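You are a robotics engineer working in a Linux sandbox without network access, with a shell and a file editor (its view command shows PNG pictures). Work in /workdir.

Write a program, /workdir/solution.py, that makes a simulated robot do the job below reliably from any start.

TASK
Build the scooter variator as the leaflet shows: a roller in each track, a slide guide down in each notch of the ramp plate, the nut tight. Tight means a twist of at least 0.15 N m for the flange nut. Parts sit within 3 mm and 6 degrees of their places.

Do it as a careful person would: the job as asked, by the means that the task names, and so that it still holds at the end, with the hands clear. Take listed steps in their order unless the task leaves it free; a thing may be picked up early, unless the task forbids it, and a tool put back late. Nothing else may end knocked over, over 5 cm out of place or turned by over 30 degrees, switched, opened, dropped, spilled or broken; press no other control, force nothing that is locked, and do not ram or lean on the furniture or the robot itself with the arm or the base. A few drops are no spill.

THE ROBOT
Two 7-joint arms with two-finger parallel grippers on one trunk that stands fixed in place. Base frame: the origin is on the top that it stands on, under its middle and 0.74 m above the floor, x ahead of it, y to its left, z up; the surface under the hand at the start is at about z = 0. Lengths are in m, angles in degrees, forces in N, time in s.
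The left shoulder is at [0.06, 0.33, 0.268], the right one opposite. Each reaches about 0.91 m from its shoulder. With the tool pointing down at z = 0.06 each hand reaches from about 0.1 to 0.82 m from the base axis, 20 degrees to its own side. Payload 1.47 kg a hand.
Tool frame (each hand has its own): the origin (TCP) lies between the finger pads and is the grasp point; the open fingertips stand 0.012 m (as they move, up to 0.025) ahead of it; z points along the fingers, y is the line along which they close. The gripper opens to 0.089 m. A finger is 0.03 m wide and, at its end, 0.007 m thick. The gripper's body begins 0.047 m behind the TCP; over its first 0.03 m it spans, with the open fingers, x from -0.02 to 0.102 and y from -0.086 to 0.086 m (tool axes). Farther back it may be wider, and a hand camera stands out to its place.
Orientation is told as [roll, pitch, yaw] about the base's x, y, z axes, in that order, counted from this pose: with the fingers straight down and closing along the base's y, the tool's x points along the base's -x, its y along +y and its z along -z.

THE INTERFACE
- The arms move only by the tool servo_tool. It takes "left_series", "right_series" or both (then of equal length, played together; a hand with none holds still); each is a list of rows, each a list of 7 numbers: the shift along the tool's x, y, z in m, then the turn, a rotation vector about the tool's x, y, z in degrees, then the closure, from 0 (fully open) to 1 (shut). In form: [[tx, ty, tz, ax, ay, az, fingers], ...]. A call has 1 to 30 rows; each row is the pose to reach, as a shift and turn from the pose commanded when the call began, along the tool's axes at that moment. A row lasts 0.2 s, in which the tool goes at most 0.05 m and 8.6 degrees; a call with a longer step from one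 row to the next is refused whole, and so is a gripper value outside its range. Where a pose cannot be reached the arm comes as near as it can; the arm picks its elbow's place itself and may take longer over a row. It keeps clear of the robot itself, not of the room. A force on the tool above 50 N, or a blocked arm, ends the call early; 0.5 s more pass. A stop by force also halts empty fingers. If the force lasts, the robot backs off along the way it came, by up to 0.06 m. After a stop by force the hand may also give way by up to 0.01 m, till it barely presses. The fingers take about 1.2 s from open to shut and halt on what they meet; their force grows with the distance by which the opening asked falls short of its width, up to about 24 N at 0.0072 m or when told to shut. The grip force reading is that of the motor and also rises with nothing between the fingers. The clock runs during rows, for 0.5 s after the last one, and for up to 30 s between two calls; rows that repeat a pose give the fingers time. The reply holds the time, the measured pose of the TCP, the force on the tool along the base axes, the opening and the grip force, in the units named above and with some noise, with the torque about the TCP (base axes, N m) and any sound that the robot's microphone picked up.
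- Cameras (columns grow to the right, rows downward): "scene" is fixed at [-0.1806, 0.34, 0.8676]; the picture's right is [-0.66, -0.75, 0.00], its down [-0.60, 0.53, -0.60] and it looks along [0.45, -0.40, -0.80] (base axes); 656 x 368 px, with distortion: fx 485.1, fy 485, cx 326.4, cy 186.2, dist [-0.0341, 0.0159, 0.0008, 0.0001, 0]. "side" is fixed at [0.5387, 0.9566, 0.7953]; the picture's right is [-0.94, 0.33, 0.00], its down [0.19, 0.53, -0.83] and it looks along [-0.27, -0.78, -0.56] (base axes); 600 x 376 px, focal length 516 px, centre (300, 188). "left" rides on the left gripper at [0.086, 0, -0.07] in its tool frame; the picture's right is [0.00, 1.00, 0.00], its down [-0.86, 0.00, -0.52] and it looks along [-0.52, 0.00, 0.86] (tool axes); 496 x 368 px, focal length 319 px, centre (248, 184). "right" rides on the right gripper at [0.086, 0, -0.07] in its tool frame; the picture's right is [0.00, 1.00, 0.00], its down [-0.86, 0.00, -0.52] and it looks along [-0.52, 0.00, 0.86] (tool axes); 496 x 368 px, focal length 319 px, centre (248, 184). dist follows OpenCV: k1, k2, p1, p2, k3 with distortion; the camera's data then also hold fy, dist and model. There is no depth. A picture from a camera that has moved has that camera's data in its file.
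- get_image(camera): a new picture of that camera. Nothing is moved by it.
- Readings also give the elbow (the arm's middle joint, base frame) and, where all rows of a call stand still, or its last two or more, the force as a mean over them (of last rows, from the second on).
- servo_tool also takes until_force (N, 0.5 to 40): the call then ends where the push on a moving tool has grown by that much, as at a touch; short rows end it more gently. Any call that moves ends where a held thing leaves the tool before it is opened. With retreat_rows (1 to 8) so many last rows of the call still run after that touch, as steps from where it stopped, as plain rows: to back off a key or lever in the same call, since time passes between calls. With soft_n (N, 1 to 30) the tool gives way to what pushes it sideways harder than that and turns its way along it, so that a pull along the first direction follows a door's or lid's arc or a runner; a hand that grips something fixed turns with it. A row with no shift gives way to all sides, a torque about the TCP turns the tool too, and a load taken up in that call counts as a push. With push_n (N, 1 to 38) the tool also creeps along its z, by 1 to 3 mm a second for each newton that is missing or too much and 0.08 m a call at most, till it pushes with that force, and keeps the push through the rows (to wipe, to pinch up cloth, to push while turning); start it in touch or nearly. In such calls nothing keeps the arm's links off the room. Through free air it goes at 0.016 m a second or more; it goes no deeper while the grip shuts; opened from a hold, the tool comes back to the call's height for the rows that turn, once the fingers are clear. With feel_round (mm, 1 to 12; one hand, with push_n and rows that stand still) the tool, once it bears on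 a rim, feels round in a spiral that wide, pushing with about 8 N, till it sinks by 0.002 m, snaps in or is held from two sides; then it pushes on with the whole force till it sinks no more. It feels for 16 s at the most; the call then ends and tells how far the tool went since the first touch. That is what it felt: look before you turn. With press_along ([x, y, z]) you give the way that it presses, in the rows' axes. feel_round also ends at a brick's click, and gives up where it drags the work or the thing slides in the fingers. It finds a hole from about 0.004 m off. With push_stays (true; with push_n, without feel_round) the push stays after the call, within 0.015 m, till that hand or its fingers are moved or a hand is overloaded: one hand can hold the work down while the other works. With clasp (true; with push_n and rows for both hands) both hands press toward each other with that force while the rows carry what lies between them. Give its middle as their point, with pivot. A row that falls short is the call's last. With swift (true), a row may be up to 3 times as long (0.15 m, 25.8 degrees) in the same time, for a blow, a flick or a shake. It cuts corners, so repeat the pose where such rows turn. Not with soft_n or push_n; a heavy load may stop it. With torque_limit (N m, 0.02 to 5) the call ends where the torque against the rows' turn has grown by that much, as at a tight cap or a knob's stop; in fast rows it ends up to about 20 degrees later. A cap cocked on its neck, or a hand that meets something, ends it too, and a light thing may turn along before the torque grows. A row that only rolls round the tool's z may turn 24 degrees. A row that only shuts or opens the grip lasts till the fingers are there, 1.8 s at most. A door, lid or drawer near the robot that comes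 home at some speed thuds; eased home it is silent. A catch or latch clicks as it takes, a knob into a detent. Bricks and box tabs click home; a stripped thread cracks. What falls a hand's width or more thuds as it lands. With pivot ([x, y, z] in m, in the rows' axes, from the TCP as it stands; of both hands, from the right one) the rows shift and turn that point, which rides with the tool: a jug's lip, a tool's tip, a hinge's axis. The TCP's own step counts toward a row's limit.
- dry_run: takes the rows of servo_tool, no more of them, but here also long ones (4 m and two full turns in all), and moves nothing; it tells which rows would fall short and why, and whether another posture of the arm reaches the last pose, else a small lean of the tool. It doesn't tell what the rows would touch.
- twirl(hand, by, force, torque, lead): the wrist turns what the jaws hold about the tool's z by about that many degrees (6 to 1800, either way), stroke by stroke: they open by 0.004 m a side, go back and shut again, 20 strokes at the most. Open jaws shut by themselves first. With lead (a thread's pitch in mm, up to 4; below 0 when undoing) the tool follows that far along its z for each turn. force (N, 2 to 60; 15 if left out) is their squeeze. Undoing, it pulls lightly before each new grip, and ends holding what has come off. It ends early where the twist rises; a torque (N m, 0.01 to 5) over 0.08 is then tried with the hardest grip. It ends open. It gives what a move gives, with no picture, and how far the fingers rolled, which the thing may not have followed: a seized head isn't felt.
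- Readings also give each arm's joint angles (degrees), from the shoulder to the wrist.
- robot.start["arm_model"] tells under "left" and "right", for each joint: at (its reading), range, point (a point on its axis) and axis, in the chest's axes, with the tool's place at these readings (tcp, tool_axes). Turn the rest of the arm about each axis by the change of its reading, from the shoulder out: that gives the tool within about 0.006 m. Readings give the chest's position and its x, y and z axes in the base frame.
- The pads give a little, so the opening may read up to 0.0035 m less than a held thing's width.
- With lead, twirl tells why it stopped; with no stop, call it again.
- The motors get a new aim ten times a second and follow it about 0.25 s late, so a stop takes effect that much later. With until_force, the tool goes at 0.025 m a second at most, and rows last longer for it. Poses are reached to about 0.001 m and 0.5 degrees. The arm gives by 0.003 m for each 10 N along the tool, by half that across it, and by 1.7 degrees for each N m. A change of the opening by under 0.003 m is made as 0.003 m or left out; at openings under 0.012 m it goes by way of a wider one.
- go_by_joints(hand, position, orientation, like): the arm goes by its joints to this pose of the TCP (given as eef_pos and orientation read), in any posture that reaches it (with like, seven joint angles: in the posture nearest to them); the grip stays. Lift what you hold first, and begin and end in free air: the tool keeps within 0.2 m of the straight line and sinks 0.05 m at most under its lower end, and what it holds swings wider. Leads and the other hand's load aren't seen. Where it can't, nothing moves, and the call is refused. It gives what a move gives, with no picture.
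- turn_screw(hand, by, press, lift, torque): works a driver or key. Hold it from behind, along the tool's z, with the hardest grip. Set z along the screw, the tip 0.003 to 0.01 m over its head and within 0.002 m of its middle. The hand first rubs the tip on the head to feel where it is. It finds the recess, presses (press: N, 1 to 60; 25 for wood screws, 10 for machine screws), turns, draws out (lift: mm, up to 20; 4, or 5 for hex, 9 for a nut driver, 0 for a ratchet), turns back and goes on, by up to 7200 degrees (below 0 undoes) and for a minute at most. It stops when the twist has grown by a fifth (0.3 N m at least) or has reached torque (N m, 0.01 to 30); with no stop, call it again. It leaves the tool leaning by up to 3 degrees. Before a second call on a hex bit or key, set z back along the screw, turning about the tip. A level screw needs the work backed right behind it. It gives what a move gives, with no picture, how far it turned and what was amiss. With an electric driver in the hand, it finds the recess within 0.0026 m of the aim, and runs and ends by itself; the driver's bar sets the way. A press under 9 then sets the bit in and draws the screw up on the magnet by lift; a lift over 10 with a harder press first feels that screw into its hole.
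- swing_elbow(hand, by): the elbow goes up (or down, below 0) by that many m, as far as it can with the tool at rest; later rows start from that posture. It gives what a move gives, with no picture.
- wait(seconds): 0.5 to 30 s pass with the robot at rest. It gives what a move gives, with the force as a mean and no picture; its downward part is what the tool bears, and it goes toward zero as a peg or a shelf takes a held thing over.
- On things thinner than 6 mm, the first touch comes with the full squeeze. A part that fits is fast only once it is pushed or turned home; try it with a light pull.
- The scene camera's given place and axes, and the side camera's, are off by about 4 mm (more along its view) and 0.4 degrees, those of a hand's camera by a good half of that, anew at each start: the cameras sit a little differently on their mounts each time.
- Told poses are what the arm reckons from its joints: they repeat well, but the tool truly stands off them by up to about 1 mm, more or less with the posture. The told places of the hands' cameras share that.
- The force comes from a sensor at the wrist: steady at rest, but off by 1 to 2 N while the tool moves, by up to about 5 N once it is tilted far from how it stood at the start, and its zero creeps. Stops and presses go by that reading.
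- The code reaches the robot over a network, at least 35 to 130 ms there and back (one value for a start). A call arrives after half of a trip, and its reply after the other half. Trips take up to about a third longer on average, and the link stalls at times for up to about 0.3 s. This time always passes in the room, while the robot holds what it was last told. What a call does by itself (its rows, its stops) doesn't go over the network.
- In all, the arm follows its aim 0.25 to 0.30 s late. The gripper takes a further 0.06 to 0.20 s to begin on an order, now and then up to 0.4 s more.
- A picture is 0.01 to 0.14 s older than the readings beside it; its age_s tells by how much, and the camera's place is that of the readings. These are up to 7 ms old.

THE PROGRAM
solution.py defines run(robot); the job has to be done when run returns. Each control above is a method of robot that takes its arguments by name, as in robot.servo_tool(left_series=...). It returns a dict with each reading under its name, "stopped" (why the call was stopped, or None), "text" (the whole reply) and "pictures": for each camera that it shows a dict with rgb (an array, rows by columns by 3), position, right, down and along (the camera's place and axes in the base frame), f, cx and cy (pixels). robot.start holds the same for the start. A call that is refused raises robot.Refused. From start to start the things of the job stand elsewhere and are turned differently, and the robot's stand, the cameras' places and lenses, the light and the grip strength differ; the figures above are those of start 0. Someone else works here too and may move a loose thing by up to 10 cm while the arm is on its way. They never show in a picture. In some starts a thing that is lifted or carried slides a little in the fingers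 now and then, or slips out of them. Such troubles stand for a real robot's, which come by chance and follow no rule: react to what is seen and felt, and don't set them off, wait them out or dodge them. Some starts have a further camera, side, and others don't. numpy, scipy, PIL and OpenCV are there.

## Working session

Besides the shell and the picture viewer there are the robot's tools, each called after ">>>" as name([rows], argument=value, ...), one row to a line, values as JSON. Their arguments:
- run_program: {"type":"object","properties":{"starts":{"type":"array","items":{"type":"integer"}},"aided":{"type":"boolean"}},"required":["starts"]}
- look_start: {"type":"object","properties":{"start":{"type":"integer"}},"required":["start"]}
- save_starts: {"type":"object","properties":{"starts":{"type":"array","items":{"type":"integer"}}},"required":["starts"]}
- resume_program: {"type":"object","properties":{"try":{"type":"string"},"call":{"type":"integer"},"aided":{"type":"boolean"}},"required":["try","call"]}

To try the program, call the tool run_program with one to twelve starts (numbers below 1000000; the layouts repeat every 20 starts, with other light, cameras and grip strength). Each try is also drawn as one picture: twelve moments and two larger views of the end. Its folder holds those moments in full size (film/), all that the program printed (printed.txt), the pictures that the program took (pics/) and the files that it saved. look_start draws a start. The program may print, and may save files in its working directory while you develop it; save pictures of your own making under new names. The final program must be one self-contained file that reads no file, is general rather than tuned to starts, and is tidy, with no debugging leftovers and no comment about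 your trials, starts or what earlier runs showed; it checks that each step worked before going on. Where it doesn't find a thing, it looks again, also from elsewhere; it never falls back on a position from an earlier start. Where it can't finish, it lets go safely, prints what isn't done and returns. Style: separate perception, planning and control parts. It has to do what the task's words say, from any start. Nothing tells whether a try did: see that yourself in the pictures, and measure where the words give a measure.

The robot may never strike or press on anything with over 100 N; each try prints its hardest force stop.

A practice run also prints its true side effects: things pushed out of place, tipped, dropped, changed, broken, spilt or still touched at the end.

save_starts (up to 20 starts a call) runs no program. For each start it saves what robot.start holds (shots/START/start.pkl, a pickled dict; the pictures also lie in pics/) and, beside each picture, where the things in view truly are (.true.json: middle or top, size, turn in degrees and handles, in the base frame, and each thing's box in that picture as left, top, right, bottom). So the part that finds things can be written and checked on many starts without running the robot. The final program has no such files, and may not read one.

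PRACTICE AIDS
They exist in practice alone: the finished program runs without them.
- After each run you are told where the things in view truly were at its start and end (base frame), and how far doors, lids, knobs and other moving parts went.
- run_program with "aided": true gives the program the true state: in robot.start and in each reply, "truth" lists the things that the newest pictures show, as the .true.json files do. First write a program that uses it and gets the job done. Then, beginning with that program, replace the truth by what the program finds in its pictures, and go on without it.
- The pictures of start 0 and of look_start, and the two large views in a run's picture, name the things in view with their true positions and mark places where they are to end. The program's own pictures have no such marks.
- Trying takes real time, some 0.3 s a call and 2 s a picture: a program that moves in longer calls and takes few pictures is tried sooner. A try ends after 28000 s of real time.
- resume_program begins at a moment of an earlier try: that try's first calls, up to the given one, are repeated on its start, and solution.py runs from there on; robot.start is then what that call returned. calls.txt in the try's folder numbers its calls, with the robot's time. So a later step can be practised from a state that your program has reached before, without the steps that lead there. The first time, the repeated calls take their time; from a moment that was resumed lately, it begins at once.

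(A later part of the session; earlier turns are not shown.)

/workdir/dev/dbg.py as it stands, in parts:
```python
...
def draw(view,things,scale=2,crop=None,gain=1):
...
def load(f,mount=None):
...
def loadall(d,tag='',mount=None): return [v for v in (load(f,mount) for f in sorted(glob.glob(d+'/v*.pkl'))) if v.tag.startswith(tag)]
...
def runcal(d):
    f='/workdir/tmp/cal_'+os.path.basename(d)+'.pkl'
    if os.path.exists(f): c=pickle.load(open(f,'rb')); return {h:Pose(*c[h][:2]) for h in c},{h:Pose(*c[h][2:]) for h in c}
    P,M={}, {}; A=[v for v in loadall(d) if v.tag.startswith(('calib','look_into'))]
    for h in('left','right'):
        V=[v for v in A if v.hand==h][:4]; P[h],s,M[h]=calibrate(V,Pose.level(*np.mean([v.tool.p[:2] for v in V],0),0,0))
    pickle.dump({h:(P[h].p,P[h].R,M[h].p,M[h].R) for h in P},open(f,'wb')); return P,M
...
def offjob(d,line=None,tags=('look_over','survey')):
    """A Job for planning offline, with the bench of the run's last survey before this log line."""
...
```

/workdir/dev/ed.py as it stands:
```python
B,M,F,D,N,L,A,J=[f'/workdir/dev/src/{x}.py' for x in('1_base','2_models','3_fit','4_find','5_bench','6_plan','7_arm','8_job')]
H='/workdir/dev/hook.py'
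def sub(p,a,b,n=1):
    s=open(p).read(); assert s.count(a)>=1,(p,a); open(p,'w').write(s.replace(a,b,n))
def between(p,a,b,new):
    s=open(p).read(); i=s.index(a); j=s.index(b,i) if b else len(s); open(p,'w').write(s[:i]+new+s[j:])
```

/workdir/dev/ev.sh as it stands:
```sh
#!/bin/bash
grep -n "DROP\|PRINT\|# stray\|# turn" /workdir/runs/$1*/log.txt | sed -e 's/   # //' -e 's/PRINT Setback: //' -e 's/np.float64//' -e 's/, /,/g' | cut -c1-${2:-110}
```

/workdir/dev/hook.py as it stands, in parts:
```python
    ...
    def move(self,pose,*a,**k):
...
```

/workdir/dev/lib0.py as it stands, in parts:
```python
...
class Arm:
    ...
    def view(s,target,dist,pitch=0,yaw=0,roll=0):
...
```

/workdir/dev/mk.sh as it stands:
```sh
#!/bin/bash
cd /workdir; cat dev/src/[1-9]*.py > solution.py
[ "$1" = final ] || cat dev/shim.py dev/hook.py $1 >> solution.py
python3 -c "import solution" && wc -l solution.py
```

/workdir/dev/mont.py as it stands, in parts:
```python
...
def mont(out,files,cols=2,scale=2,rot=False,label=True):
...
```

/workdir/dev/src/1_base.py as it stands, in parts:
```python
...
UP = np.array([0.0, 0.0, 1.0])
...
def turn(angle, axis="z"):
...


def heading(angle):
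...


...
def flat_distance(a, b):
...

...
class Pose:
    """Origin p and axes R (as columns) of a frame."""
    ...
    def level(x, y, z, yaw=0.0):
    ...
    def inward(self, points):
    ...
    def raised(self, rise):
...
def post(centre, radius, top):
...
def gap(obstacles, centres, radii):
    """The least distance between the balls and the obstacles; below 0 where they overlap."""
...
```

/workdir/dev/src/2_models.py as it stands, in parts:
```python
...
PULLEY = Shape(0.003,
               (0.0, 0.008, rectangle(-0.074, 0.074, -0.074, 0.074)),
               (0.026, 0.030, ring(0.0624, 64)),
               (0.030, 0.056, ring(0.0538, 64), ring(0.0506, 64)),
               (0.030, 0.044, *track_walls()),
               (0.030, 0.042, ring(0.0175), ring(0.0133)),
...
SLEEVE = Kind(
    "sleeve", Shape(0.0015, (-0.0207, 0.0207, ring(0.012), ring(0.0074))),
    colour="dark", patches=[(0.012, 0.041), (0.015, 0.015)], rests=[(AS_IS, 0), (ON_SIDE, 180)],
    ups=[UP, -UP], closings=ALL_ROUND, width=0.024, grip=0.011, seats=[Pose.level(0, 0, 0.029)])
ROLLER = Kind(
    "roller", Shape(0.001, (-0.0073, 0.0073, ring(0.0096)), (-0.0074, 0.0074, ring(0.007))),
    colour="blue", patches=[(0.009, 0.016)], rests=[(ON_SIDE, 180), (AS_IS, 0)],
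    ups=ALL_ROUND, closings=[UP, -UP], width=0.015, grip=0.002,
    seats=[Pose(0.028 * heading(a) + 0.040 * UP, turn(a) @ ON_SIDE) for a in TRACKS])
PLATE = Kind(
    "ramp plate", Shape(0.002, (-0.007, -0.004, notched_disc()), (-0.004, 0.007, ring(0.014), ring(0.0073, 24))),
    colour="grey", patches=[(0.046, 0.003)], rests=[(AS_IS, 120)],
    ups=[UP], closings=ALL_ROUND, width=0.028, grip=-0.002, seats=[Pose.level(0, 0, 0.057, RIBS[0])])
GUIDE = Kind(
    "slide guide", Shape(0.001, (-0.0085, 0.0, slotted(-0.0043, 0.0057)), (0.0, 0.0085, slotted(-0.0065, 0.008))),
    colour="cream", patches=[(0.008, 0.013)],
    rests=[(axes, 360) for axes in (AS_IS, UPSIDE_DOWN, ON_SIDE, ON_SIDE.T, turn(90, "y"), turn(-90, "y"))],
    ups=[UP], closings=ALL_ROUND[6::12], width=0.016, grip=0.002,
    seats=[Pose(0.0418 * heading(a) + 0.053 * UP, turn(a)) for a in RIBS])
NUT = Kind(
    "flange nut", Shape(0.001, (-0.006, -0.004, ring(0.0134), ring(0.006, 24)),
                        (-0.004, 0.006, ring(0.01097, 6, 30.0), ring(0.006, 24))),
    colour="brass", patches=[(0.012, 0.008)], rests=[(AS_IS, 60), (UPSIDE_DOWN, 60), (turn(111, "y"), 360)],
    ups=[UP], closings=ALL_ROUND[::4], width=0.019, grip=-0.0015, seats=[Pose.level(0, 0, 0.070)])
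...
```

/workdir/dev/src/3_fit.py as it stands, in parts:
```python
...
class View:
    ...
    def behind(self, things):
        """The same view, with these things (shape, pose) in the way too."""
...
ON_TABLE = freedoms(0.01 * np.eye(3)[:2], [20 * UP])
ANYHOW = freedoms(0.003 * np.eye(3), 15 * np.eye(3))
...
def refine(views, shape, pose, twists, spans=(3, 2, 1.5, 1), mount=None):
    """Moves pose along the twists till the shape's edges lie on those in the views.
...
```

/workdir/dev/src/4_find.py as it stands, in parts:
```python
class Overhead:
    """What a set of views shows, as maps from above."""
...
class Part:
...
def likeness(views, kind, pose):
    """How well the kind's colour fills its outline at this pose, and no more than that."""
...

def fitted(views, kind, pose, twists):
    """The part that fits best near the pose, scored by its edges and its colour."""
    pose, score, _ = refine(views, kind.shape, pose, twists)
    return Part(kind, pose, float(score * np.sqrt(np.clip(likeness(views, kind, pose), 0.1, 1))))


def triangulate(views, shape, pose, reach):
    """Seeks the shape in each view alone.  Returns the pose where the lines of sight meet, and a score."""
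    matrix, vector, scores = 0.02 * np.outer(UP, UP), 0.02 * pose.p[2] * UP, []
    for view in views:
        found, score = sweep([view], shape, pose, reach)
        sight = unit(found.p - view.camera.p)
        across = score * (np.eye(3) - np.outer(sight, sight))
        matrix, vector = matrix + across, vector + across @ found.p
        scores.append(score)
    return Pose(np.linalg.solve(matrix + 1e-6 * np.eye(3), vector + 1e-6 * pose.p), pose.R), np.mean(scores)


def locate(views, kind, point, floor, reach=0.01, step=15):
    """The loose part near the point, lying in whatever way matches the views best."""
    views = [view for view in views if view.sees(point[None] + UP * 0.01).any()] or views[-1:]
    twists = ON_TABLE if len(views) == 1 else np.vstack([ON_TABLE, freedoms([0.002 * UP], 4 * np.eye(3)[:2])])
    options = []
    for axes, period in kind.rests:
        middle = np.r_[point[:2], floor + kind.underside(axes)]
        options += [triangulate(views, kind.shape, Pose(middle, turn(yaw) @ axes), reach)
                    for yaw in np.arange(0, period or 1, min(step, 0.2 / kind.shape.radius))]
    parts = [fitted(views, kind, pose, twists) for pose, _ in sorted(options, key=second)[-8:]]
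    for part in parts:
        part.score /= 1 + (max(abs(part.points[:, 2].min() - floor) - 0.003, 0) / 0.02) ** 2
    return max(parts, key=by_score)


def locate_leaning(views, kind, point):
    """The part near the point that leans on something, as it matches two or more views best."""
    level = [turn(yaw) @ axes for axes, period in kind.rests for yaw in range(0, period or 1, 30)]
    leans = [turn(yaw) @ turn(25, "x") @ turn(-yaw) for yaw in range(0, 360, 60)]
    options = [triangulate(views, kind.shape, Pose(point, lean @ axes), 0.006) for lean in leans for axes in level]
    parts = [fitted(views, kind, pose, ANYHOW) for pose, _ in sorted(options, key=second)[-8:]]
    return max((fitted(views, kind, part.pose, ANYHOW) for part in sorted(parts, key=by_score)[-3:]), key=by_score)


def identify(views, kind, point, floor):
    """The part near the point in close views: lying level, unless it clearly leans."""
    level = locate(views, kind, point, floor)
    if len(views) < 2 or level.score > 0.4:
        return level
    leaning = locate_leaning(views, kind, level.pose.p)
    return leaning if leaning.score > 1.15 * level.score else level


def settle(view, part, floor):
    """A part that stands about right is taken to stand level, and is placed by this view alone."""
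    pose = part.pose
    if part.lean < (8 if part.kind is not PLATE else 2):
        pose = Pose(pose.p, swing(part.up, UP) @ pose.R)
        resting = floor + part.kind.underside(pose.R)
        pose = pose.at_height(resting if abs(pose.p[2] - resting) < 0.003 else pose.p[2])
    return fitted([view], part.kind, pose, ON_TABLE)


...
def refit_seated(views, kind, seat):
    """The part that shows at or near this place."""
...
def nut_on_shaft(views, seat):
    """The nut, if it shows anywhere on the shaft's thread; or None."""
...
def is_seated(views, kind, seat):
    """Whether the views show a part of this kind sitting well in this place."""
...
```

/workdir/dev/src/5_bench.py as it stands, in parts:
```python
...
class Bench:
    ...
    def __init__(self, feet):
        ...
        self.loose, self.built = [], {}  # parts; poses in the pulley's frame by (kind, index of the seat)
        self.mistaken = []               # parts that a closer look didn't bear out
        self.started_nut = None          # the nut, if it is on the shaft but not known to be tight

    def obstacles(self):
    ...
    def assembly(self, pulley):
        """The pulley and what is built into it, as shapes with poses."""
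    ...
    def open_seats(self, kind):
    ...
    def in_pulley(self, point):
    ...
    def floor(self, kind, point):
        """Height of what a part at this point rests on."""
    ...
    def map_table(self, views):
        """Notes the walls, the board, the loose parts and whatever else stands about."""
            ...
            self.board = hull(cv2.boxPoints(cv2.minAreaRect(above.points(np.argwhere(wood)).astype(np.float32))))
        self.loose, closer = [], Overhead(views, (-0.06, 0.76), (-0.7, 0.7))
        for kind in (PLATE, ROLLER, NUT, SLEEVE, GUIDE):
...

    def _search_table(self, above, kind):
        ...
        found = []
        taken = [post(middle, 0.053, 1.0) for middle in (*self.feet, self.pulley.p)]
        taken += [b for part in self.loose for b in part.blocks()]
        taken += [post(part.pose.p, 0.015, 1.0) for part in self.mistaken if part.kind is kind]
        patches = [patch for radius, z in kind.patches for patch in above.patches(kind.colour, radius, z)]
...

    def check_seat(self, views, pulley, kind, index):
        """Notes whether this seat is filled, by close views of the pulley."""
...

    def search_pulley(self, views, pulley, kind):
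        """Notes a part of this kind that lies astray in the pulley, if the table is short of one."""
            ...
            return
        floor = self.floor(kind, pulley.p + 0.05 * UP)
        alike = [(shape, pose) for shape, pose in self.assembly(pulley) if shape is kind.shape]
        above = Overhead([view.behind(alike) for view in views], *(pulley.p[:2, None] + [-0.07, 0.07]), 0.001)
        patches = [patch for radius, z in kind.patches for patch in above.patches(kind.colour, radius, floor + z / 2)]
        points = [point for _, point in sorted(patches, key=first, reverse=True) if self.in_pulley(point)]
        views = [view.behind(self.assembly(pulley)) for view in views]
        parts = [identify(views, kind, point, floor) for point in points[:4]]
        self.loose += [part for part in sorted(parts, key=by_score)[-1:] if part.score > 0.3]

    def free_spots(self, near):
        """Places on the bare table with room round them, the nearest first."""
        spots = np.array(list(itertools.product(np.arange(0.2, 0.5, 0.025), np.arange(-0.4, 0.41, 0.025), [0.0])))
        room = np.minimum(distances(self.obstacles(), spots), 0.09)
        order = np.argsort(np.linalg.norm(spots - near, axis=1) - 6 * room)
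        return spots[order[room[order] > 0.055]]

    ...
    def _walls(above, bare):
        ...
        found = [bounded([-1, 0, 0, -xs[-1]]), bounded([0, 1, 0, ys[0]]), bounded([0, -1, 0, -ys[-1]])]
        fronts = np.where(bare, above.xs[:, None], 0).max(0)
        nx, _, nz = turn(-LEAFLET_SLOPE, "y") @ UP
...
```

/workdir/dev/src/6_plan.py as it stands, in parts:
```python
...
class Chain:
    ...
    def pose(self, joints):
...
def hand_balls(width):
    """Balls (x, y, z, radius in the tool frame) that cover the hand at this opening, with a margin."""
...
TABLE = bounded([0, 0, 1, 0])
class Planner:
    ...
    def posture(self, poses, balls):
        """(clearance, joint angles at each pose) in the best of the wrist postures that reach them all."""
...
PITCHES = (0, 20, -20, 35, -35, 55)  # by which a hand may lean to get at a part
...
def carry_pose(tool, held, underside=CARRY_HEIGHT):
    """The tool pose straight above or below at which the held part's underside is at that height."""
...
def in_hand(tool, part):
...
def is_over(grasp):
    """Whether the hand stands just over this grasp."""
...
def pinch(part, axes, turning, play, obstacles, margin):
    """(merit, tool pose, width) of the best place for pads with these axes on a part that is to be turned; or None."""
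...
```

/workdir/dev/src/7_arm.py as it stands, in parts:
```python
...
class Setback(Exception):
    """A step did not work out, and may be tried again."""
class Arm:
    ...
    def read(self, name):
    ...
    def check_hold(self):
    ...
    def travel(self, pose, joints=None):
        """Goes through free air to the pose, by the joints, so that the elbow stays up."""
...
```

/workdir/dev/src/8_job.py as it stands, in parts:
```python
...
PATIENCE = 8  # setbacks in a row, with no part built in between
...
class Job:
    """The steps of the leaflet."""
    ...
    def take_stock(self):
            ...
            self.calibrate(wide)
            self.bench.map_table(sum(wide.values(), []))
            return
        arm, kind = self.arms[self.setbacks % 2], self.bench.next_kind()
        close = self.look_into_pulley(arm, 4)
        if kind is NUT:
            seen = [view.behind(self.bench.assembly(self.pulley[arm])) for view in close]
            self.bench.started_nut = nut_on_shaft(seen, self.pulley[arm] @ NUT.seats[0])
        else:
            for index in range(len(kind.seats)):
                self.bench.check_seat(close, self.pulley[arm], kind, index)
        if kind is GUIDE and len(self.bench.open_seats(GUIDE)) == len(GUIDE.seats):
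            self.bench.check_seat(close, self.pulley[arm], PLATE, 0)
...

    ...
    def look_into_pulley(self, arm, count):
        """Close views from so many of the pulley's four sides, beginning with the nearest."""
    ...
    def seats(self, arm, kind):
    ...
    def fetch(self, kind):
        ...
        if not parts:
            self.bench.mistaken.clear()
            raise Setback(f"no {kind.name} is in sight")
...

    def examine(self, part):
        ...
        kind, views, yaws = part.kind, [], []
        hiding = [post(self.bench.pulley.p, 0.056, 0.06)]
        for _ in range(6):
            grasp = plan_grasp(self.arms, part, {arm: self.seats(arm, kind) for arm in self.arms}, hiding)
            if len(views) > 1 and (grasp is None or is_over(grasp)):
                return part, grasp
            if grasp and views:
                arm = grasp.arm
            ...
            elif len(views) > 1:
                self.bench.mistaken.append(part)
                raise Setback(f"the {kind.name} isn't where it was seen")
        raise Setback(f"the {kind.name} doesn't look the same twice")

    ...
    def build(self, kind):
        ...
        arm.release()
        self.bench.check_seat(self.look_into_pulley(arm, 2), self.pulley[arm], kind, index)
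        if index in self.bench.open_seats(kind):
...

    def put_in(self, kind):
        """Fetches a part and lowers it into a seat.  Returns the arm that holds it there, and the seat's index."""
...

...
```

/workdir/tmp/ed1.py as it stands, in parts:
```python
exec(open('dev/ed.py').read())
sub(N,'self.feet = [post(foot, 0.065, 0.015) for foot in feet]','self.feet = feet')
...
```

View /workdir/tmp/a.png

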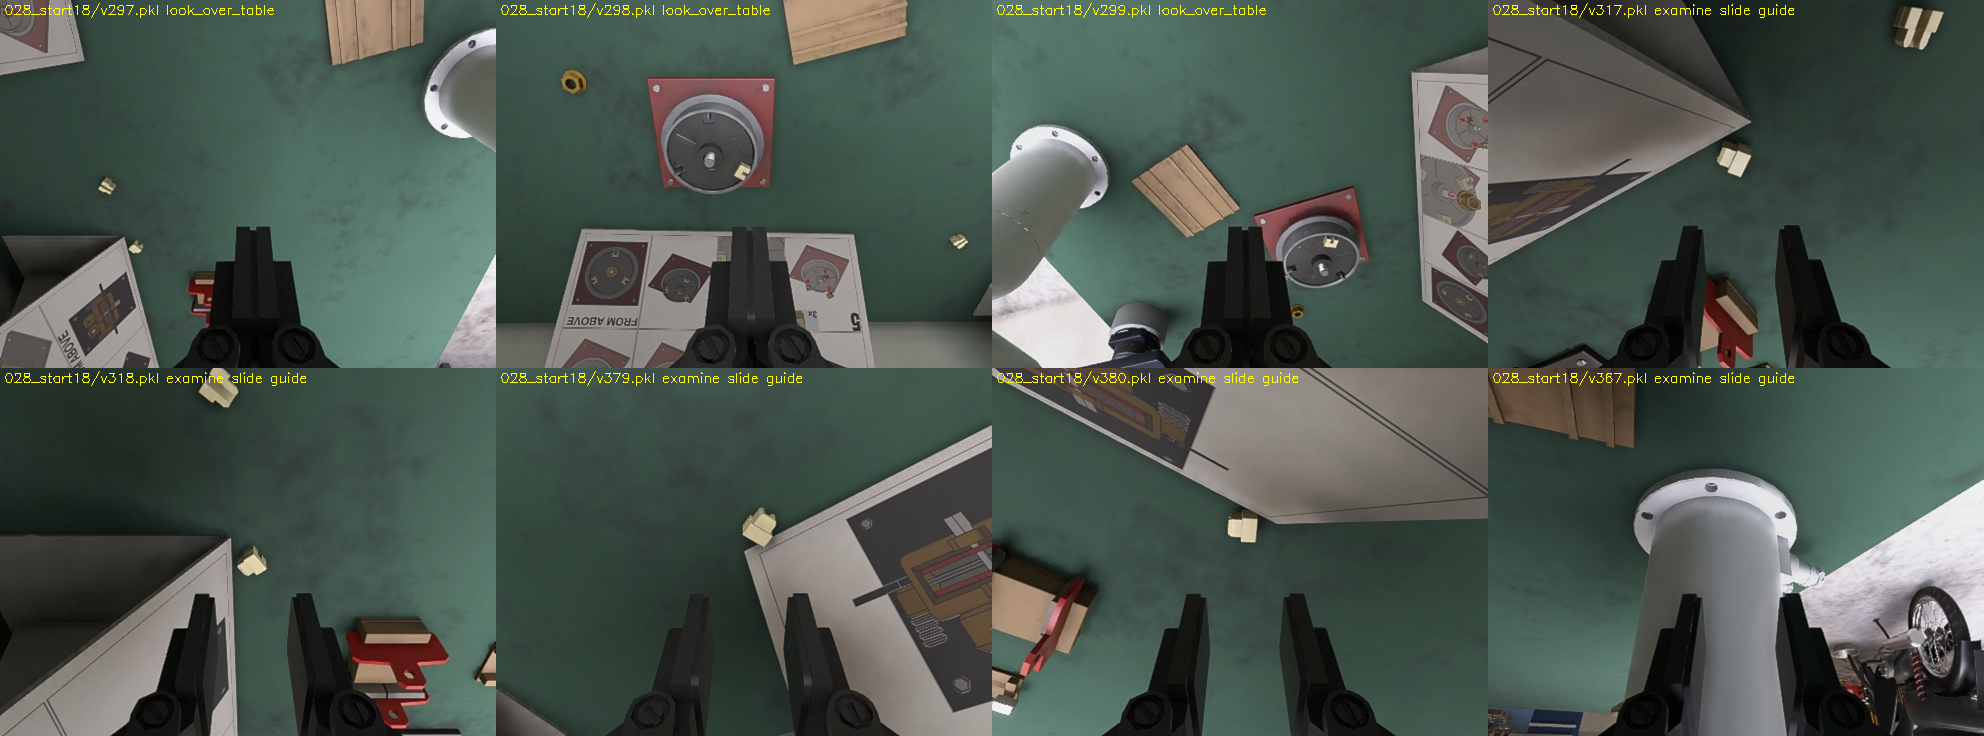

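```bash
cd /workdir && python3 - <<'E'
exec(open('dev/ed.py').read())
sub('/workdir/dev/dbg.py',"A=[v for v in loadall(d) if v.tag.startswith(('calib','look_into'))]","A=[v for v in map(load,sorted(glob.glob(d+'/v*.pkl'))[:20]) if v.tag.startswith(('calib','look_into'))]")
E
cat > tmp/t9.py <<'E'
exec(open('/workdir/dev/dbg.py').read())
d='runs/028_start18'
job=offjob(d,1540)
job.bench.built={(k,i):k.seats[i] for k in (SLEEVE,ROLLER,PLATE) for i in range(len(k.seats))}
job.bench.built[GUIDE,0]=GUIDE.seats[0]
job.bench.map_table(job.views)
job.bench.loose=[p for p in job.bench.loose if flat_distance(p.pose.p,[.512,.58])>0.03]
for pos,eul in (([512.6,580.5,5.2],[-152.2,89.2,66.0]),([519.0,577.6,6.1],[-17.3,88.4,-80.6])):
    part=Part(GUIDE,Pose(np.array(pos)/1e3,turn(eul,'xyz')))
    p=part.pose.p
    obs=job.bench.obstacles()
    for i,o in enumerate(obs):
        g=gap([o],p,0)
        if g<0.03: print(i,round(g,4),o.round(3).tolist()[:4], len(job.bench.fixed))
    nearby=[o for o in obs if gap([o],p,0)<0.12]+[TABLE]
    res=[]
    for yaw in range(0,360,15):
        for pitch in PITCHES:
            f=pinch(part,Pose.tool(0,0,0,yaw,pitch).R,0,0.002,nearby,-0.0016)
            if f: 
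                merit,tool,width=f
                c=job.arms[0].planner.posture([carry_pose(tool,in_hand(tool,part)),tool],hand_balls(width+.004))
                res.append((round(merit,2),yaw,pitch,round(width,4),(tool.inward(p)*1e3).round(1).tolist(),round(c[0],4)))
    for r in sorted(res,reverse=True)[:14]: print(r)
E
python3 tmp/t9.py
```

```text
30 0.0123 [[-0.809, 0.0, 0.588, -0.424], [0.0, 0.0, 1.0, 0.27], [0.0, 1.0, 0.0, 0.589], [0.0, -1.0, 0.0, -0.539]] 43
31 -0.0007 [[-0.809, 0.0, 0.588, -0.411], [0.0, 0.0, 1.0, 0.27], [0.0, 1.0, 0.0, 0.609], [0.0, -1.0, 0.0, -0.559]] 43
32 0.0123 [[-0.809, 0.0, 0.588, -0.424], [0.0, 0.0, 1.0, 0.27], [0.0, 1.0, 0.0, 0.629], [0.0, -1.0, 0.0, -0.579]] 43
33 0.0185 [[-0.809, 0.0, 0.588, -0.424], [0.0, 0.0, 1.0, 0.27], [0.0, 1.0, 0.0, 0.649], [0.0, -1.0, 0.0, -0.599]] 43
(np.float64(-0.63), 195, 55, np.float64(0.0181), [-10.0, -1.7, 28.0], -0.0013)
(np.float64(-1.12), 0, 0, np.float64(0.0183), [-16.0, 2.4, 22.0], -0.0016)
30 0.0076 [[-0.809, 0.0, 0.588, -0.424], [0.0, 0.0, 1.0, 0.27], [0.0, 1.0, 0.0, 0.589], [0.0, -1.0, 0.0, -0.539]] 43
31 -0.0053 [[-0.809, 0.0, 0.588, -0.411], [0.0, 0.0, 1.0, 0.27], [0.0, 1.0, 0.0, 0.609], [0.0, -1.0, 0.0, -0.559]] 43
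32 0.0076 [[-0.809, 0.0, 0.588, -0.424], [0.0, 0.0, 1.0, 0.27], [0.0, 1.0, 0.0, 0.629], [0.0, -1.0, 0.0, -0.579]] 43
33 0.0214 [[-0.809, 0.0, 0.588, -0.424], [0.0, 0.0, 1.0, 0.27], [0.0, 1.0, 0.0, 0.649], [0.0, -1.0, 0.0, -0.599]] 43
```

```bash
cd /workdir && dev/ev.sh 028_start16 130 | head -30; grep -n "picture" runs/028_start16/log.txt | sed -n 14,40p | tr '\n' ';'
```

```text
35:the right arm has no free way to [-0.06 -0.19  0.12].
59:the right arm has no free way to [-0.08 -0.22  0.14].
132:DROP sleeve pulley [ 3.273e-01 -3.000e-04  1.554e-01]
135:the sleeve slipped out of the fingers.
183:stray sleeve [326.4,-40.6,50.5] [90.7,-0.0,90.2] 0.18
184:stray sleeve [380.3,22.6,45.4] [65.8,-10.0,33.8] 0.15
185:stray sleeve [334.1,19.3,57.7] [92.2,0.2,118.2] 0.14
186:stray sleeve [339.8,-37.9,53.0] [86.9,0.4,1.4] 0.11
195:the sleeve isn't where it was seen.
244:stray sleeve [332.4,21.5,59.5] [92.1,-0.5,110.8] 0.11
245:stray sleeve [320.7,-28.6,34.3] [85.9,-24.8,107.1] 0.26
246:stray sleeve [387.5,16.4,45.0] [88.6,-0.4,129.9] 0.21
247:stray sleeve [385.5,-38.3,41.4] [87.9,-22.7,41.1] 0.24
248:the left arm has no free way to [-0.07  0.13  0.12].
296:stray sleeve [326.2,-39.4,40.9] [94.7,21.7,92.0] 0.19
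297:stray sleeve [383.6,25.3,52.3] [91.2,-0.0,85.8] 0.14
298:stray sleeve [331.3,18.1,54.1] [93.8,0.4,135.3] 0.14
299:stray sleeve [388.4,-32.2,33.8] [79.6,-23.7,63.7] 0.24
301:the left arm has no free way to [-0.07  0.13  0.12].
350:stray sleeve [331.2,19.1,54.5] [93.8,0.4,117.8] 0.1
351:stray sleeve [322.6,-31.4,36.6] [79.4,-21.7,117.9] 0.24
352:stray sleeve [386.9,16.9,45.7] [88.6,-0.0,130.2] 0.24
353:stray sleeve [382.3,-44.7,58.4] [89.4,0.0,94.6] 0.19
370:the sleeve isn't where it was seen.
428:stray sleeve [328.7,-41.7,44.9] [118.0,3.8,31.0] 0.2
429:stray sleeve [334.3,19.4,58.2] [91.4,-0.8,119.2] 0.14
430:stray sleeve [381.5,22.2,53.7] [88.5,-0.1,137.9] 0.14
431:stray sleeve [380.2,-42.0,45.6] [67.2,-13.2,152.6] 0.17
439:the sleeve isn't where it was seen.
441:PRINT Not done: 1 x sleeve,6 x roller,1 x ramp plate,3 x slide guide,1 x flange nut.
32:30 picture 14 right look_into_pulley;38:33 picture 15 left look_over_table;40:35 picture 16 left look_over_table;42:37 picture 17 left look_over_table;44:39 picture 18 right look_over_table;46:41 picture 19 right look_over_table;48:43 picture 20 right look_over_table;50:45 picture 21 right look_into_pulley;52:47 picture 22 right look_into_pulley;54:49 picture 23 right look_into_pulley;56:51 picture 24 right look_into_pulley;62:54 picture 25 left look_over_table;64:56 picture 26 left look_over_table;66:58 picture 27 left look_over_table;68:60 picture 28 left look_over_table;70:62 picture 29 left look_over_table;72:64 picture 30 left look_over_table;74:66 picture 31 left look_over_table;76:68 picture 32 left look_over_table;78:70 picture 33 left look_over_table;81:73 picture 34 right look_over_table;83:75 picture 35 right look_over_table;85:77 picture 36 right look_over_table;87:79 picture 37 right look_over_table;89:81 picture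 38 right look_over_table;91:83 picture 39 right look_over_table;93:85 picture 40 right look_over_table;
```

```bash
cd /workdir && python3 - <<'E'
exec(open('dev/ed.py').read())
sub(N,'Overhead(views, (-0.06, 0.76), (-0.7, 0.7))','Overhead(views, (-0.02, 0.76), (-0.7, 0.7))')
sub(N,'taken = [post(middle, 0.053, 1.0) for middle in (*self.feet, self.pulley.p)]','taken = [post(self.pulley.p, 0.053, 1.0)] + [post(foot, 0.065, 1.0) for foot in self.feet]')
sub(N,"fronts = np.where(bare, above.xs[:, None], 0).max(0)","fronts = ndimage.grey_closing(np.where(bare, above.xs[:, None], 0).max(0), 13)")
E
sed -n 174,182p runs/028_start16/log.txt | cut -c1-80; sed -n 235,243p runs/028_start16/log.txt | cut -c1-60;  sed -n 287,295p runs/028_start16/log.txt | cut -c1-60
```

```text
153 picture 68 right look_into_pulley
154 t=286.9 go_by r [0.3554, -0.0096, 0.1344] [0.1, -0.2, -177.8] F[0.1, 0.2, 0.
155 picture 69 right look_into_pulley
156 t=289.6 go_by r [0.3553, -0.0095, 0.1349] [0.1, -0.2, -87.7] F[0.3, 0.0, 0.1
157 picture 70 right look_into_pulley
158 t=292.3 go_by r [0.3557, -0.0094, 0.1348] [-0.1, 0.1, 2.2] F[0.3, -0.1, 0.3]
159 picture 71 right look_into_pulley
   # seated sleeve d[-0.5, -0.4, 0.0] r[-0.4, 0.0, 0.1] 0.1
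   # loose [('ramp p', [371, -301, 9], 0.46), ('roller', [373, 207, 16], 0.44), 
205 picture 92 left look_into_pulley
206 t=389.6 go_by l [0.3554, -0.0096, 0.1346] [-0.1, 0.0, 17
207 picture 93 left look_into_pulley
208 t=392.3 go_by l [0.3555, -0.0097, 0.1344] [-0.2, 0.0, 86
209 picture 94 left look_into_pulley
210 t=395.0 go_by l [0.3551, -0.0097, 0.1351] [0.1, 0.0, -4.
211 picture 95 left look_into_pulley
   # seated sleeve d[-0.1, -2.6, -0.1] r[0.2, 0.1, 0.5] 0.09
   # loose [('ramp p', [371, -302, 9], 0.45), ('roller', [37
250 picture 114 right look_into_pulley
251 t=477.9 go_by r [0.3552, -0.0102, 0.1353] [0.0, 0.0, -17
252 picture 115 right look_into_pulley
253 t=480.6 go_by r [0.3553, -0.0102, 0.1351] [0.1, 0.1, -87
254 picture 116 right look_into_pulley
255 t=483.2 go_by r [0.3559, -0.0104, 0.1348] [0.2, 0.0, 2.2
256 picture 117 right look_into_pulley
   # seated sleeve d[-1.4, -0.0, -0.0] r[-0.0, -0.2, 0.1] 0.
   # loose [('ramp p', [371, -302, 9], 0.45), ('roller', [37
```

```bash
cd /workdir && cat > tmp/t10.py <<'E'
exec(open('/workdir/dev/dbg.py').read())
d='runs/028_start16'; P,Mt=runcal(d)
ims=[]
for ids,h in (((68,69,70,71),'right'),((92,93,94,95),'left')):
    V=[load(d+f'/v{i:03d}.pkl',Mt).behind([(PULLEY,P[h])]) for i in ids]
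    t=time.time()
    pts=[P[h].p+0.028*heading(a)+0.05*UP for a in range(0,360,30)]
    parts=[locate(V,SLEEVE,p,0.044) for p in pts]
    print([( (p.pose.p*1e3).round().tolist(),round(p.score,2)) for p in parts],time.time()-t)
    b=max(parts,key=by_score); b2=identify(V,SLEEVE,b.pose.p,0.044); print(b2.pose.p,b2.score,likeness(V,SLEEVE,b2.pose),time.time()-t)
    ims+=[draw(v,[(SLEEVE.shape,b2.pose)],2,220) for v in V]
mont('tmp/a.png',ims,4,1)
E
python3 tmp/t10.py
```

```text
[([383.0, -9.0, 56.0], 0.13), ([387.0, 1.0, 44.0], np.float64(0.11)), ([374.0, 12.0, 51.0], np.float64(0.1)), ([352.0, 17.0, 54.0], 0.13), ([342.0, 4.0, 55.0], 0.17), ([341.0, 4.0, 55.0], 0.17), ([328.0, -14.0, 52.0], np.float64(0.13)), ([338.0, -32.0, 51.0], np.float64(0.1)), ([339.0, -34.0, 45.0], np.float64(0.1)), ([357.0, -37.0, 58.0], 0.13), ([373.0, -33.0, 52.0], np.float64(0.11)), ([379.0, -28.0, 45.0], np.float64(0.1))] 8.435062885284424
[0.3415 0.0043 0.0553] 0.17009783113440913 0.029240725549175117 10.116550922393799
[([383.0, -10.0, 47.0], np.float64(0.11)), ([380.0, 3.0, 54.0], np.float64(0.09)), ([362.0, 18.0, 49.0], np.float64(0.13)), ([353.0, 17.0, 52.0], np.float64(0.15)), ([342.0, 4.0, 55.0], 0.17), ([341.0, 6.0, 55.0], 0.13), ([328.0, -2.0, 51.0], np.float64(0.15)), ([330.0, -23.0, 50.0], np.float64(0.1)), ([351.0, -37.0, 53.0], np.float64(0.12)), ([353.0, -37.0, 55.0], 0.14), ([363.0, -38.0, 52.0], np.float64(0.11)), ([384.0, -22.0, 50.0], np.float64(0.11))] 8.927086591720581
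[0.3415 0.0043 0.0554] 0.17418376528365168 0.06707075214438007 10.691792488098145
```

View /workdir/tmp/a.png

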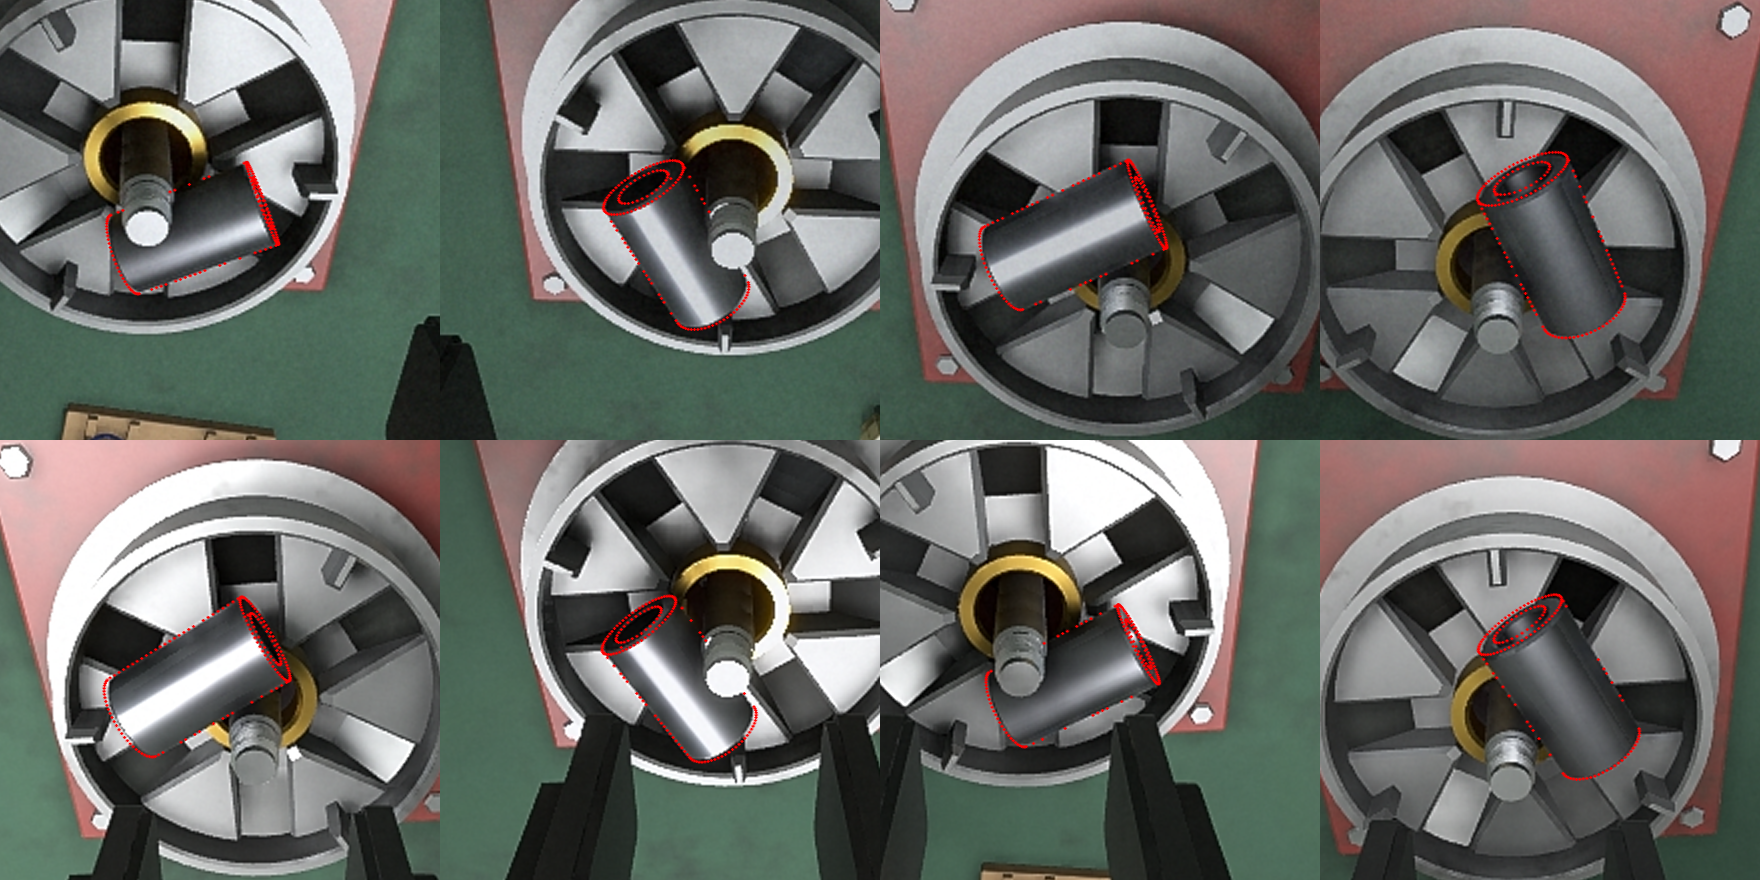

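```bash
cd /workdir && cat > tmp/t11.py <<'E'
exec(open('/workdir/dev/dbg.py').read())
likeness_=likeness
for d in sorted(glob.glob('runs/01[78]_*')+glob.glob('runs/020_*')):
    L=open(d+'/log.txt').read().splitlines(); P,Mt=runcal(d); pics=[]; out=[]; last=None
    for l in L:
        if m:=re.match(r'\d+ picture (\d+)',l): pics.append(int(m[1]))
        if 'seated roller' in l: last=pics[-2:]
        if 'seated ramp' in l:
            for ids in (last,pics[-2:]):
                V=[load(d+f'/v{i:03d}.pkl',Mt) for i in ids]; h=V[0].hand
                V=[v.behind([(PULLEY,P[h])]) for v in V]
                likeness=lambda *a:1.0
                parts=[refit_seated(V,PLATE,P[h]@Pose.level(0,0,0,y)@PLATE.seats[0]) for y in (0,180)]
                p=max(parts,key=by_score)
                out.append(f'{p.score:.2f} like {likeness_(V,PLATE,p.pose):.2f}')
            break
    print(d,out)
E
python3 tmp/t11.py
```

```text
runs/017_start1 ['0.27 like 0.05', '0.62 like 0.53']
runs/017_start14 ['0.31 like 0.06', '0.33 like 0.03']
runs/017_start2 ['0.26 like 0.06', '0.70 like 0.52']
runs/017_start3 ['0.25 like 0.06', '0.68 like 0.49']
runs/018_start4 ['0.26 like 0.08', '0.27 like 0.07']
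runs/018_start5 ['0.22 like 0.06', '0.59 like 0.51']
runs/018_start6 ['0.32 like 0.06', '0.76 like 0.49']
runs/018_start7 ['0.19 like 0.03', '0.26 like 0.07']
runs/018_start8 ['0.28 like 0.02', '0.74 like 0.54']
runs/018_start9 ['0.36 like 0.07', '0.71 like 0.53']
runs/020_start10 ['0.29 like 0.07', '0.65 like 0.47']
runs/020_start11 ['0.28 like 0.11', '0.67 like 0.51']
runs/020_start13 ['0.26 like 0.05', '0.76 like 0.49']
runs/020_start7 ['0.27 like 0.09', '0.63 like 0.51']
```

```bash
cd /workdir && python3 - <<'E'
exec(open('dev/ed.py').read())
between(D,'def fitted(','def triangulate','''def fitted(views, kind, pose, twists, floor=0.0):
    """The part that fits best near the pose, scored by its edges and its colour."""
    pose, score, _ = refine(views, kind.shape, pose, twists)
    blends_in = kind is SLEEVE and floor > 0.03  # steel on the steel of the pulley
    colour = 0.5 if blends_in else np.clip(likeness(views, kind, pose), 0.1, 1)
    return Part(kind, pose, float(score * np.sqrt(colour)))


''')
sub(D,"parts = [fitted(views, kind, pose, twists) for pose, _ in sorted(options, key=second)[-8:]]","parts = [fitted(views, kind, pose, twists, floor) for pose, _ in sorted(options, key=second)[-8:]]")
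sub(D,"def locate_leaning(views, kind, point):","def locate_leaning(views, kind, point, floor):")
sub(D,"""    parts = [fitted(views, kind, pose, ANYHOW) for pose, _ in sorted(options, key=second)[-8:]]
    return max((fitted(views, kind, part.pose, ANYHOW) for part in sorted(parts, key=by_score)[-3:]), key=by_score)
""","""    parts = [fitted(views, kind, pose, ANYHOW, floor) for pose, _ in sorted(options, key=second)[-8:]]
    parts = [fitted(views, kind, part.pose, ANYHOW, floor) for part in sorted(parts, key=by_score)[-3:]]
    return max(parts, key=by_score)
""")
sub(D,"leaning = locate_leaning(views, kind, level.pose.p)","leaning = locate_leaning(views, kind, level.pose.p, floor)")
sub(D,"return fitted([view], part.kind, pose, ON_TABLE)","return fitted([view], part.kind, pose, ON_TABLE, floor)")
between(N,"        floor = self.floor(kind, pulley.p + 0.05 * UP)\n","    def free_spots",'''        floor = self.floor(kind, pulley.p + 0.05 * UP)
        seated = [(shape, pose) for shape, pose in self.assembly(pulley) if shape is kind.shape]
        if kind is SLEEVE:
            points = [pulley.p + 0.028 * heading(angle) + 0.05 * UP for angle in range(0, 360, 30)]
        else:
            above = Overhead([view.behind(seated) for view in views], *(pulley.p[:2, None] + [-0.1, 0.1]), 0.001)
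            patches = [patch for size, z in kind.patches for patch in above.patches(kind.colour, size, floor + z / 2)]
            points = [point for _, point in sorted(patches, key=first, reverse=True) if self.in_pulley(point)][:4]
        views = [view.behind(self.assembly(pulley)) for view in views]
        parts = [identify(views, kind, point, floor) for point in points]
        strays = [part for part in parts if all(np.linalg.norm(part.pose.p - pose.p) > 0.008 for _, pose in seated)]
        self.loose += [part for part in sorted(strays, key=by_score)[-1:] if part.score > 0.3]

''')
between(J,"        if kind is NUT:\n            seen = [view.behind","        self.bench.map_table(sum(wide.values(), []))\n        self.bench.search_pulley",'''        if kind is NUT:
            seen = [view.behind(self.bench.assembly(self.pulley[arm])) for view in close]
            self.bench.started_nut = nut_on_shaft(seen, self.pulley[arm] @ NUT.seats[0])
        self.bench.check_seats(close, self.pulley[arm], GUIDE if kind is NUT else kind)
        if kind is GUIDE and len(self.bench.open_seats(GUIDE)) == len(GUIDE.seats):
            self.bench.check_seats(close, self.pulley[arm], PLATE)
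''')
between(N,"    def check_seat(","    def search_pulley",'''    def check_seats(self, views, pulley, kind, indices=None):
        """Notes which seats of this kind are filled, by close views.  Returns whether all that were checked are."""
        indices = indices or range(len(kind.seats))
        for index in indices:
            self.built.pop((kind, index), None)
            if is_seated([view.behind(self.assembly(pulley)) for view in views], kind, pulley @ kind.seats[index]):
                self.built[kind, index] = kind.seats[index]
        return all((kind, index) in self.built for index in indices)

''')
between(J,"        self.bench.check_seat(self.look_into_pulley(arm, 2)","    def put_in",'''        completes_set = len(kind.seats) > 1 and self.bench.open_seats(kind) == [index]
        views = self.look_into_pulley(arm, 4 if completes_set else 2)
        if not self.bench.check_seats(views, self.pulley[arm], kind, None if completes_set else [index]):
            raise Setback(f"a {kind.name} doesn't sit in its place")

''')
sub(J,"""        hiding = [post(self.bench.pulley.p, 0.056, 0.06)]
        for _ in range(6):""","""        hiding = [post(self.bench.pulley.p, 0.056, 0.06)]
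        self.bench.doubted.append(part)
        for _ in range(6):""")
sub(J,"""            if len(views) > 1 and (grasp is None or is_over(grasp)):
                return part, grasp""","""            if len(views) > 1 and (grasp is None or is_over(grasp)):
                self.bench.doubted.pop()
                return part, grasp""")
sub(J,"                self.bench.mistaken.append(part)\n","")
sub(J,"self.bench.mistaken.clear()","self.bench.doubted.clear()")
sub(N,"self.mistaken = []               # parts that a closer look didn't bear out","self.doubted = []                # parts that no close look has borne out")
sub(N,"for part in self.mistaken if","for part in self.doubted if")
E
grep -n "mistaken\|check_seat(" dev/src/* dev/*.py | grep -v "^dev/[eack][0-9]"; python3 - <<'E'
import re,glob,collections,numpy as np
S=collections.defaultdict(list)
for f in sorted(glob.glob('/workdir/runs/0[12]*/log.txt')):
    for l in open(f):
        if m:=re.match(r'   # seated (\D+) d\[(.*?)\] r\[(.*?)\] ([\d.]+)$',l): S[m[1]].append(float(m[4]))
for k,v in S.items(): print(k,len(v),dict(zip(*[a.tolist() for a in np.unique((np.array(v)*20).astype(int)/20,return_counts=True)])))
E
```

```text
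sleeve 32 {0.05: 2, 0.1: 9, 0.15: 14, 0.2: 6, 0.25: 1}
roller 407 {0.05: 77, 0.1: 97, 0.15: 4, 0.25: 7, 0.3: 6, 0.35: 5, 0.4: 27, 0.45: 60, 0.5: 45, 0.55: 45, 0.6: 27, 0.65: 6, 0.7: 1}
ramp plate 24 {0.05: 4, 0.1: 1, 0.3: 1, 0.4: 2, 0.45: 6, 0.5: 8, 0.55: 2}
slide guide 94 {0.05: 18, 0.1: 7, 0.25: 1, 0.35: 2, 0.4: 3, 0.45: 7, 0.5: 12, 0.55: 7, 0.6: 14, 0.65: 13, 0.7: 4, 0.75: 5, 0.8: 1}
flange nut 24 {0.0: 1, 0.05: 7, 0.25: 1, 0.4: 1, 0.45: 1, 0.5: 3, 0.55: 2, 0.6: 3, 0.65: 1, 0.7: 3, 0.75: 1}
```

```bash
cd /workdir && grep -n "# seated" runs/0{16,17,18,19,20,21,22,23,24,25,26,27,28}*/log.txt | grep -v sleeve | awk '$NF>0.13 && $NF<0.4' | cut -c6-130; grep -h "# seated sleeve" runs/0{17,18,20}*/log.txt | awk '{print $NF}' | tr '\n' ' '
```

```text
016_start0/log.txt:118:   # seated roller d[-1.7, -0.3, 1.8] r[0.5, -1.2, 0.0] 0.14
016_start0/log.txt:273:   # seated roller d[-1.0, -5.8, 0.1] r[-0.0, 1.6, 0.0] 0.15
016_start12/log.txt:121:   # seated roller d[1.4, -4.7, 0.2] r[0.5, -0.0, -0.0] 0.14
016_start12/log.txt:199:   # seated roller d[-0.7, -5.0, -0.2] r[0.2, 1.6, 0.0] 0.15
016_start12/log.txt:235:   # seated roller d[-1.8, -1.4, 1.4] r[0.3, -0.2, -0.0] 0.15
016_start12/log.txt:238:   # seated roller d[-1.4, 1.6, -2.1] r[-0.4, 2.6, 0.0] 0.14
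016_start12/log.txt:273:   # seated roller d[0.3, -3.4, 0.7] r[-0.0, -1.6, -0.0] 0.16
017_start1/log.txt:166:   # seated roller d[-0.0, -0.8, -0.2] r[-0.3, 0.2, 1.2] 0.39
017_start2/log.txt:205:   # seated roller d[-0.0, 0.1, 0.1] r[-0.0, 0.0, 0.0] 0.35
018_start4/log.txt:104:   # seated roller d[-1.5, 0.8, 0.5] r[0.2, -0.1, 0.4] 0.38
018_start4/log.txt:258:   # seated roller d[0.4, -0.3, -0.7] r[-0.3, 0.2, -1.2] 0.35
020_start11/log.txt:180:   # seated roller d[-0.4, 0.2, 0.2] r[-0.2, 0.1, -0.6] 0.31
028_start18/log.txt:627:   # seated roller d[-0.6, -0.2, 0.0] r[-0.4, 0.2, -0.0] 0.33
028_start18/log.txt:815:   # seated roller d[-0.7, 0.1, -0.1] r[0.6, -0.4, 0.9] 0.38
0.19 0.21 0.16 0.17 0.16 0.19 0.19 0.16 0.18 0.2 0.16 0.17 0.2 0.15 grep: runs/019*/log.txt: No such file or directory
grep: runs/021*/log.txt: No such file or directory
grep: runs/022*/log.txt: No such file or directory
grep: runs/023*/log.txt: No such file or directory
grep: runs/024*/log.txt: No such file or directory
grep: runs/026*/log.txt: No such file or directory
grep: runs/027*/log.txt: No such file or directory
```

```bash
cd /workdir && cat > dev/drops2.py <<'E'

# deliberate drops of the steel parts over the pulley
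PLAN={'sleeve':['pulley'],'ramp plate':['pulley','pulley']}
_lower=Job.lower
def _dropping(self,arm,seating):
    kind=arm.held.kind; mode=PLAN[kind.name].pop(0) if PLAN[kind.name] else None
    if mode:
        rng=np.random.default_rng(int(arm.reading['t']*10)); r=arm.robot; goal=arm.chain.pose(seating.joints)
        arm.travel(goal,seating.joints); arm.move(Pose(goal.p+rng.uniform(0.01,0.055)*heading(rng.uniform(0,360))+0.012*UP,goal.R))
        r.f.write(f'   # DROP {kind.name} {mode} {arm.pose.p-goal.p}\n')
        c=1-(arm.width+0.02)/0.089
        r.servo_tool(**{arm.hand+'_series':[[0,0,0,0,0,0,c] for i in (1,2,3)]})
        arm.move(arm.aim.raised(0.03))
        arm.reading=r.servo_tool(**{arm.hand+'_series':[[0,0,0,0,0,0,1]]}); arm.aim=arm.pose
        arm.check_hold()
    _lower(self,arm,seating)
Job.lower=_dropping
KINDS=(SLEEVE,PLATE); PATIENCE=4
E
dev/mk.sh dev/drops2.py
```

```text
1776 solution.py
```

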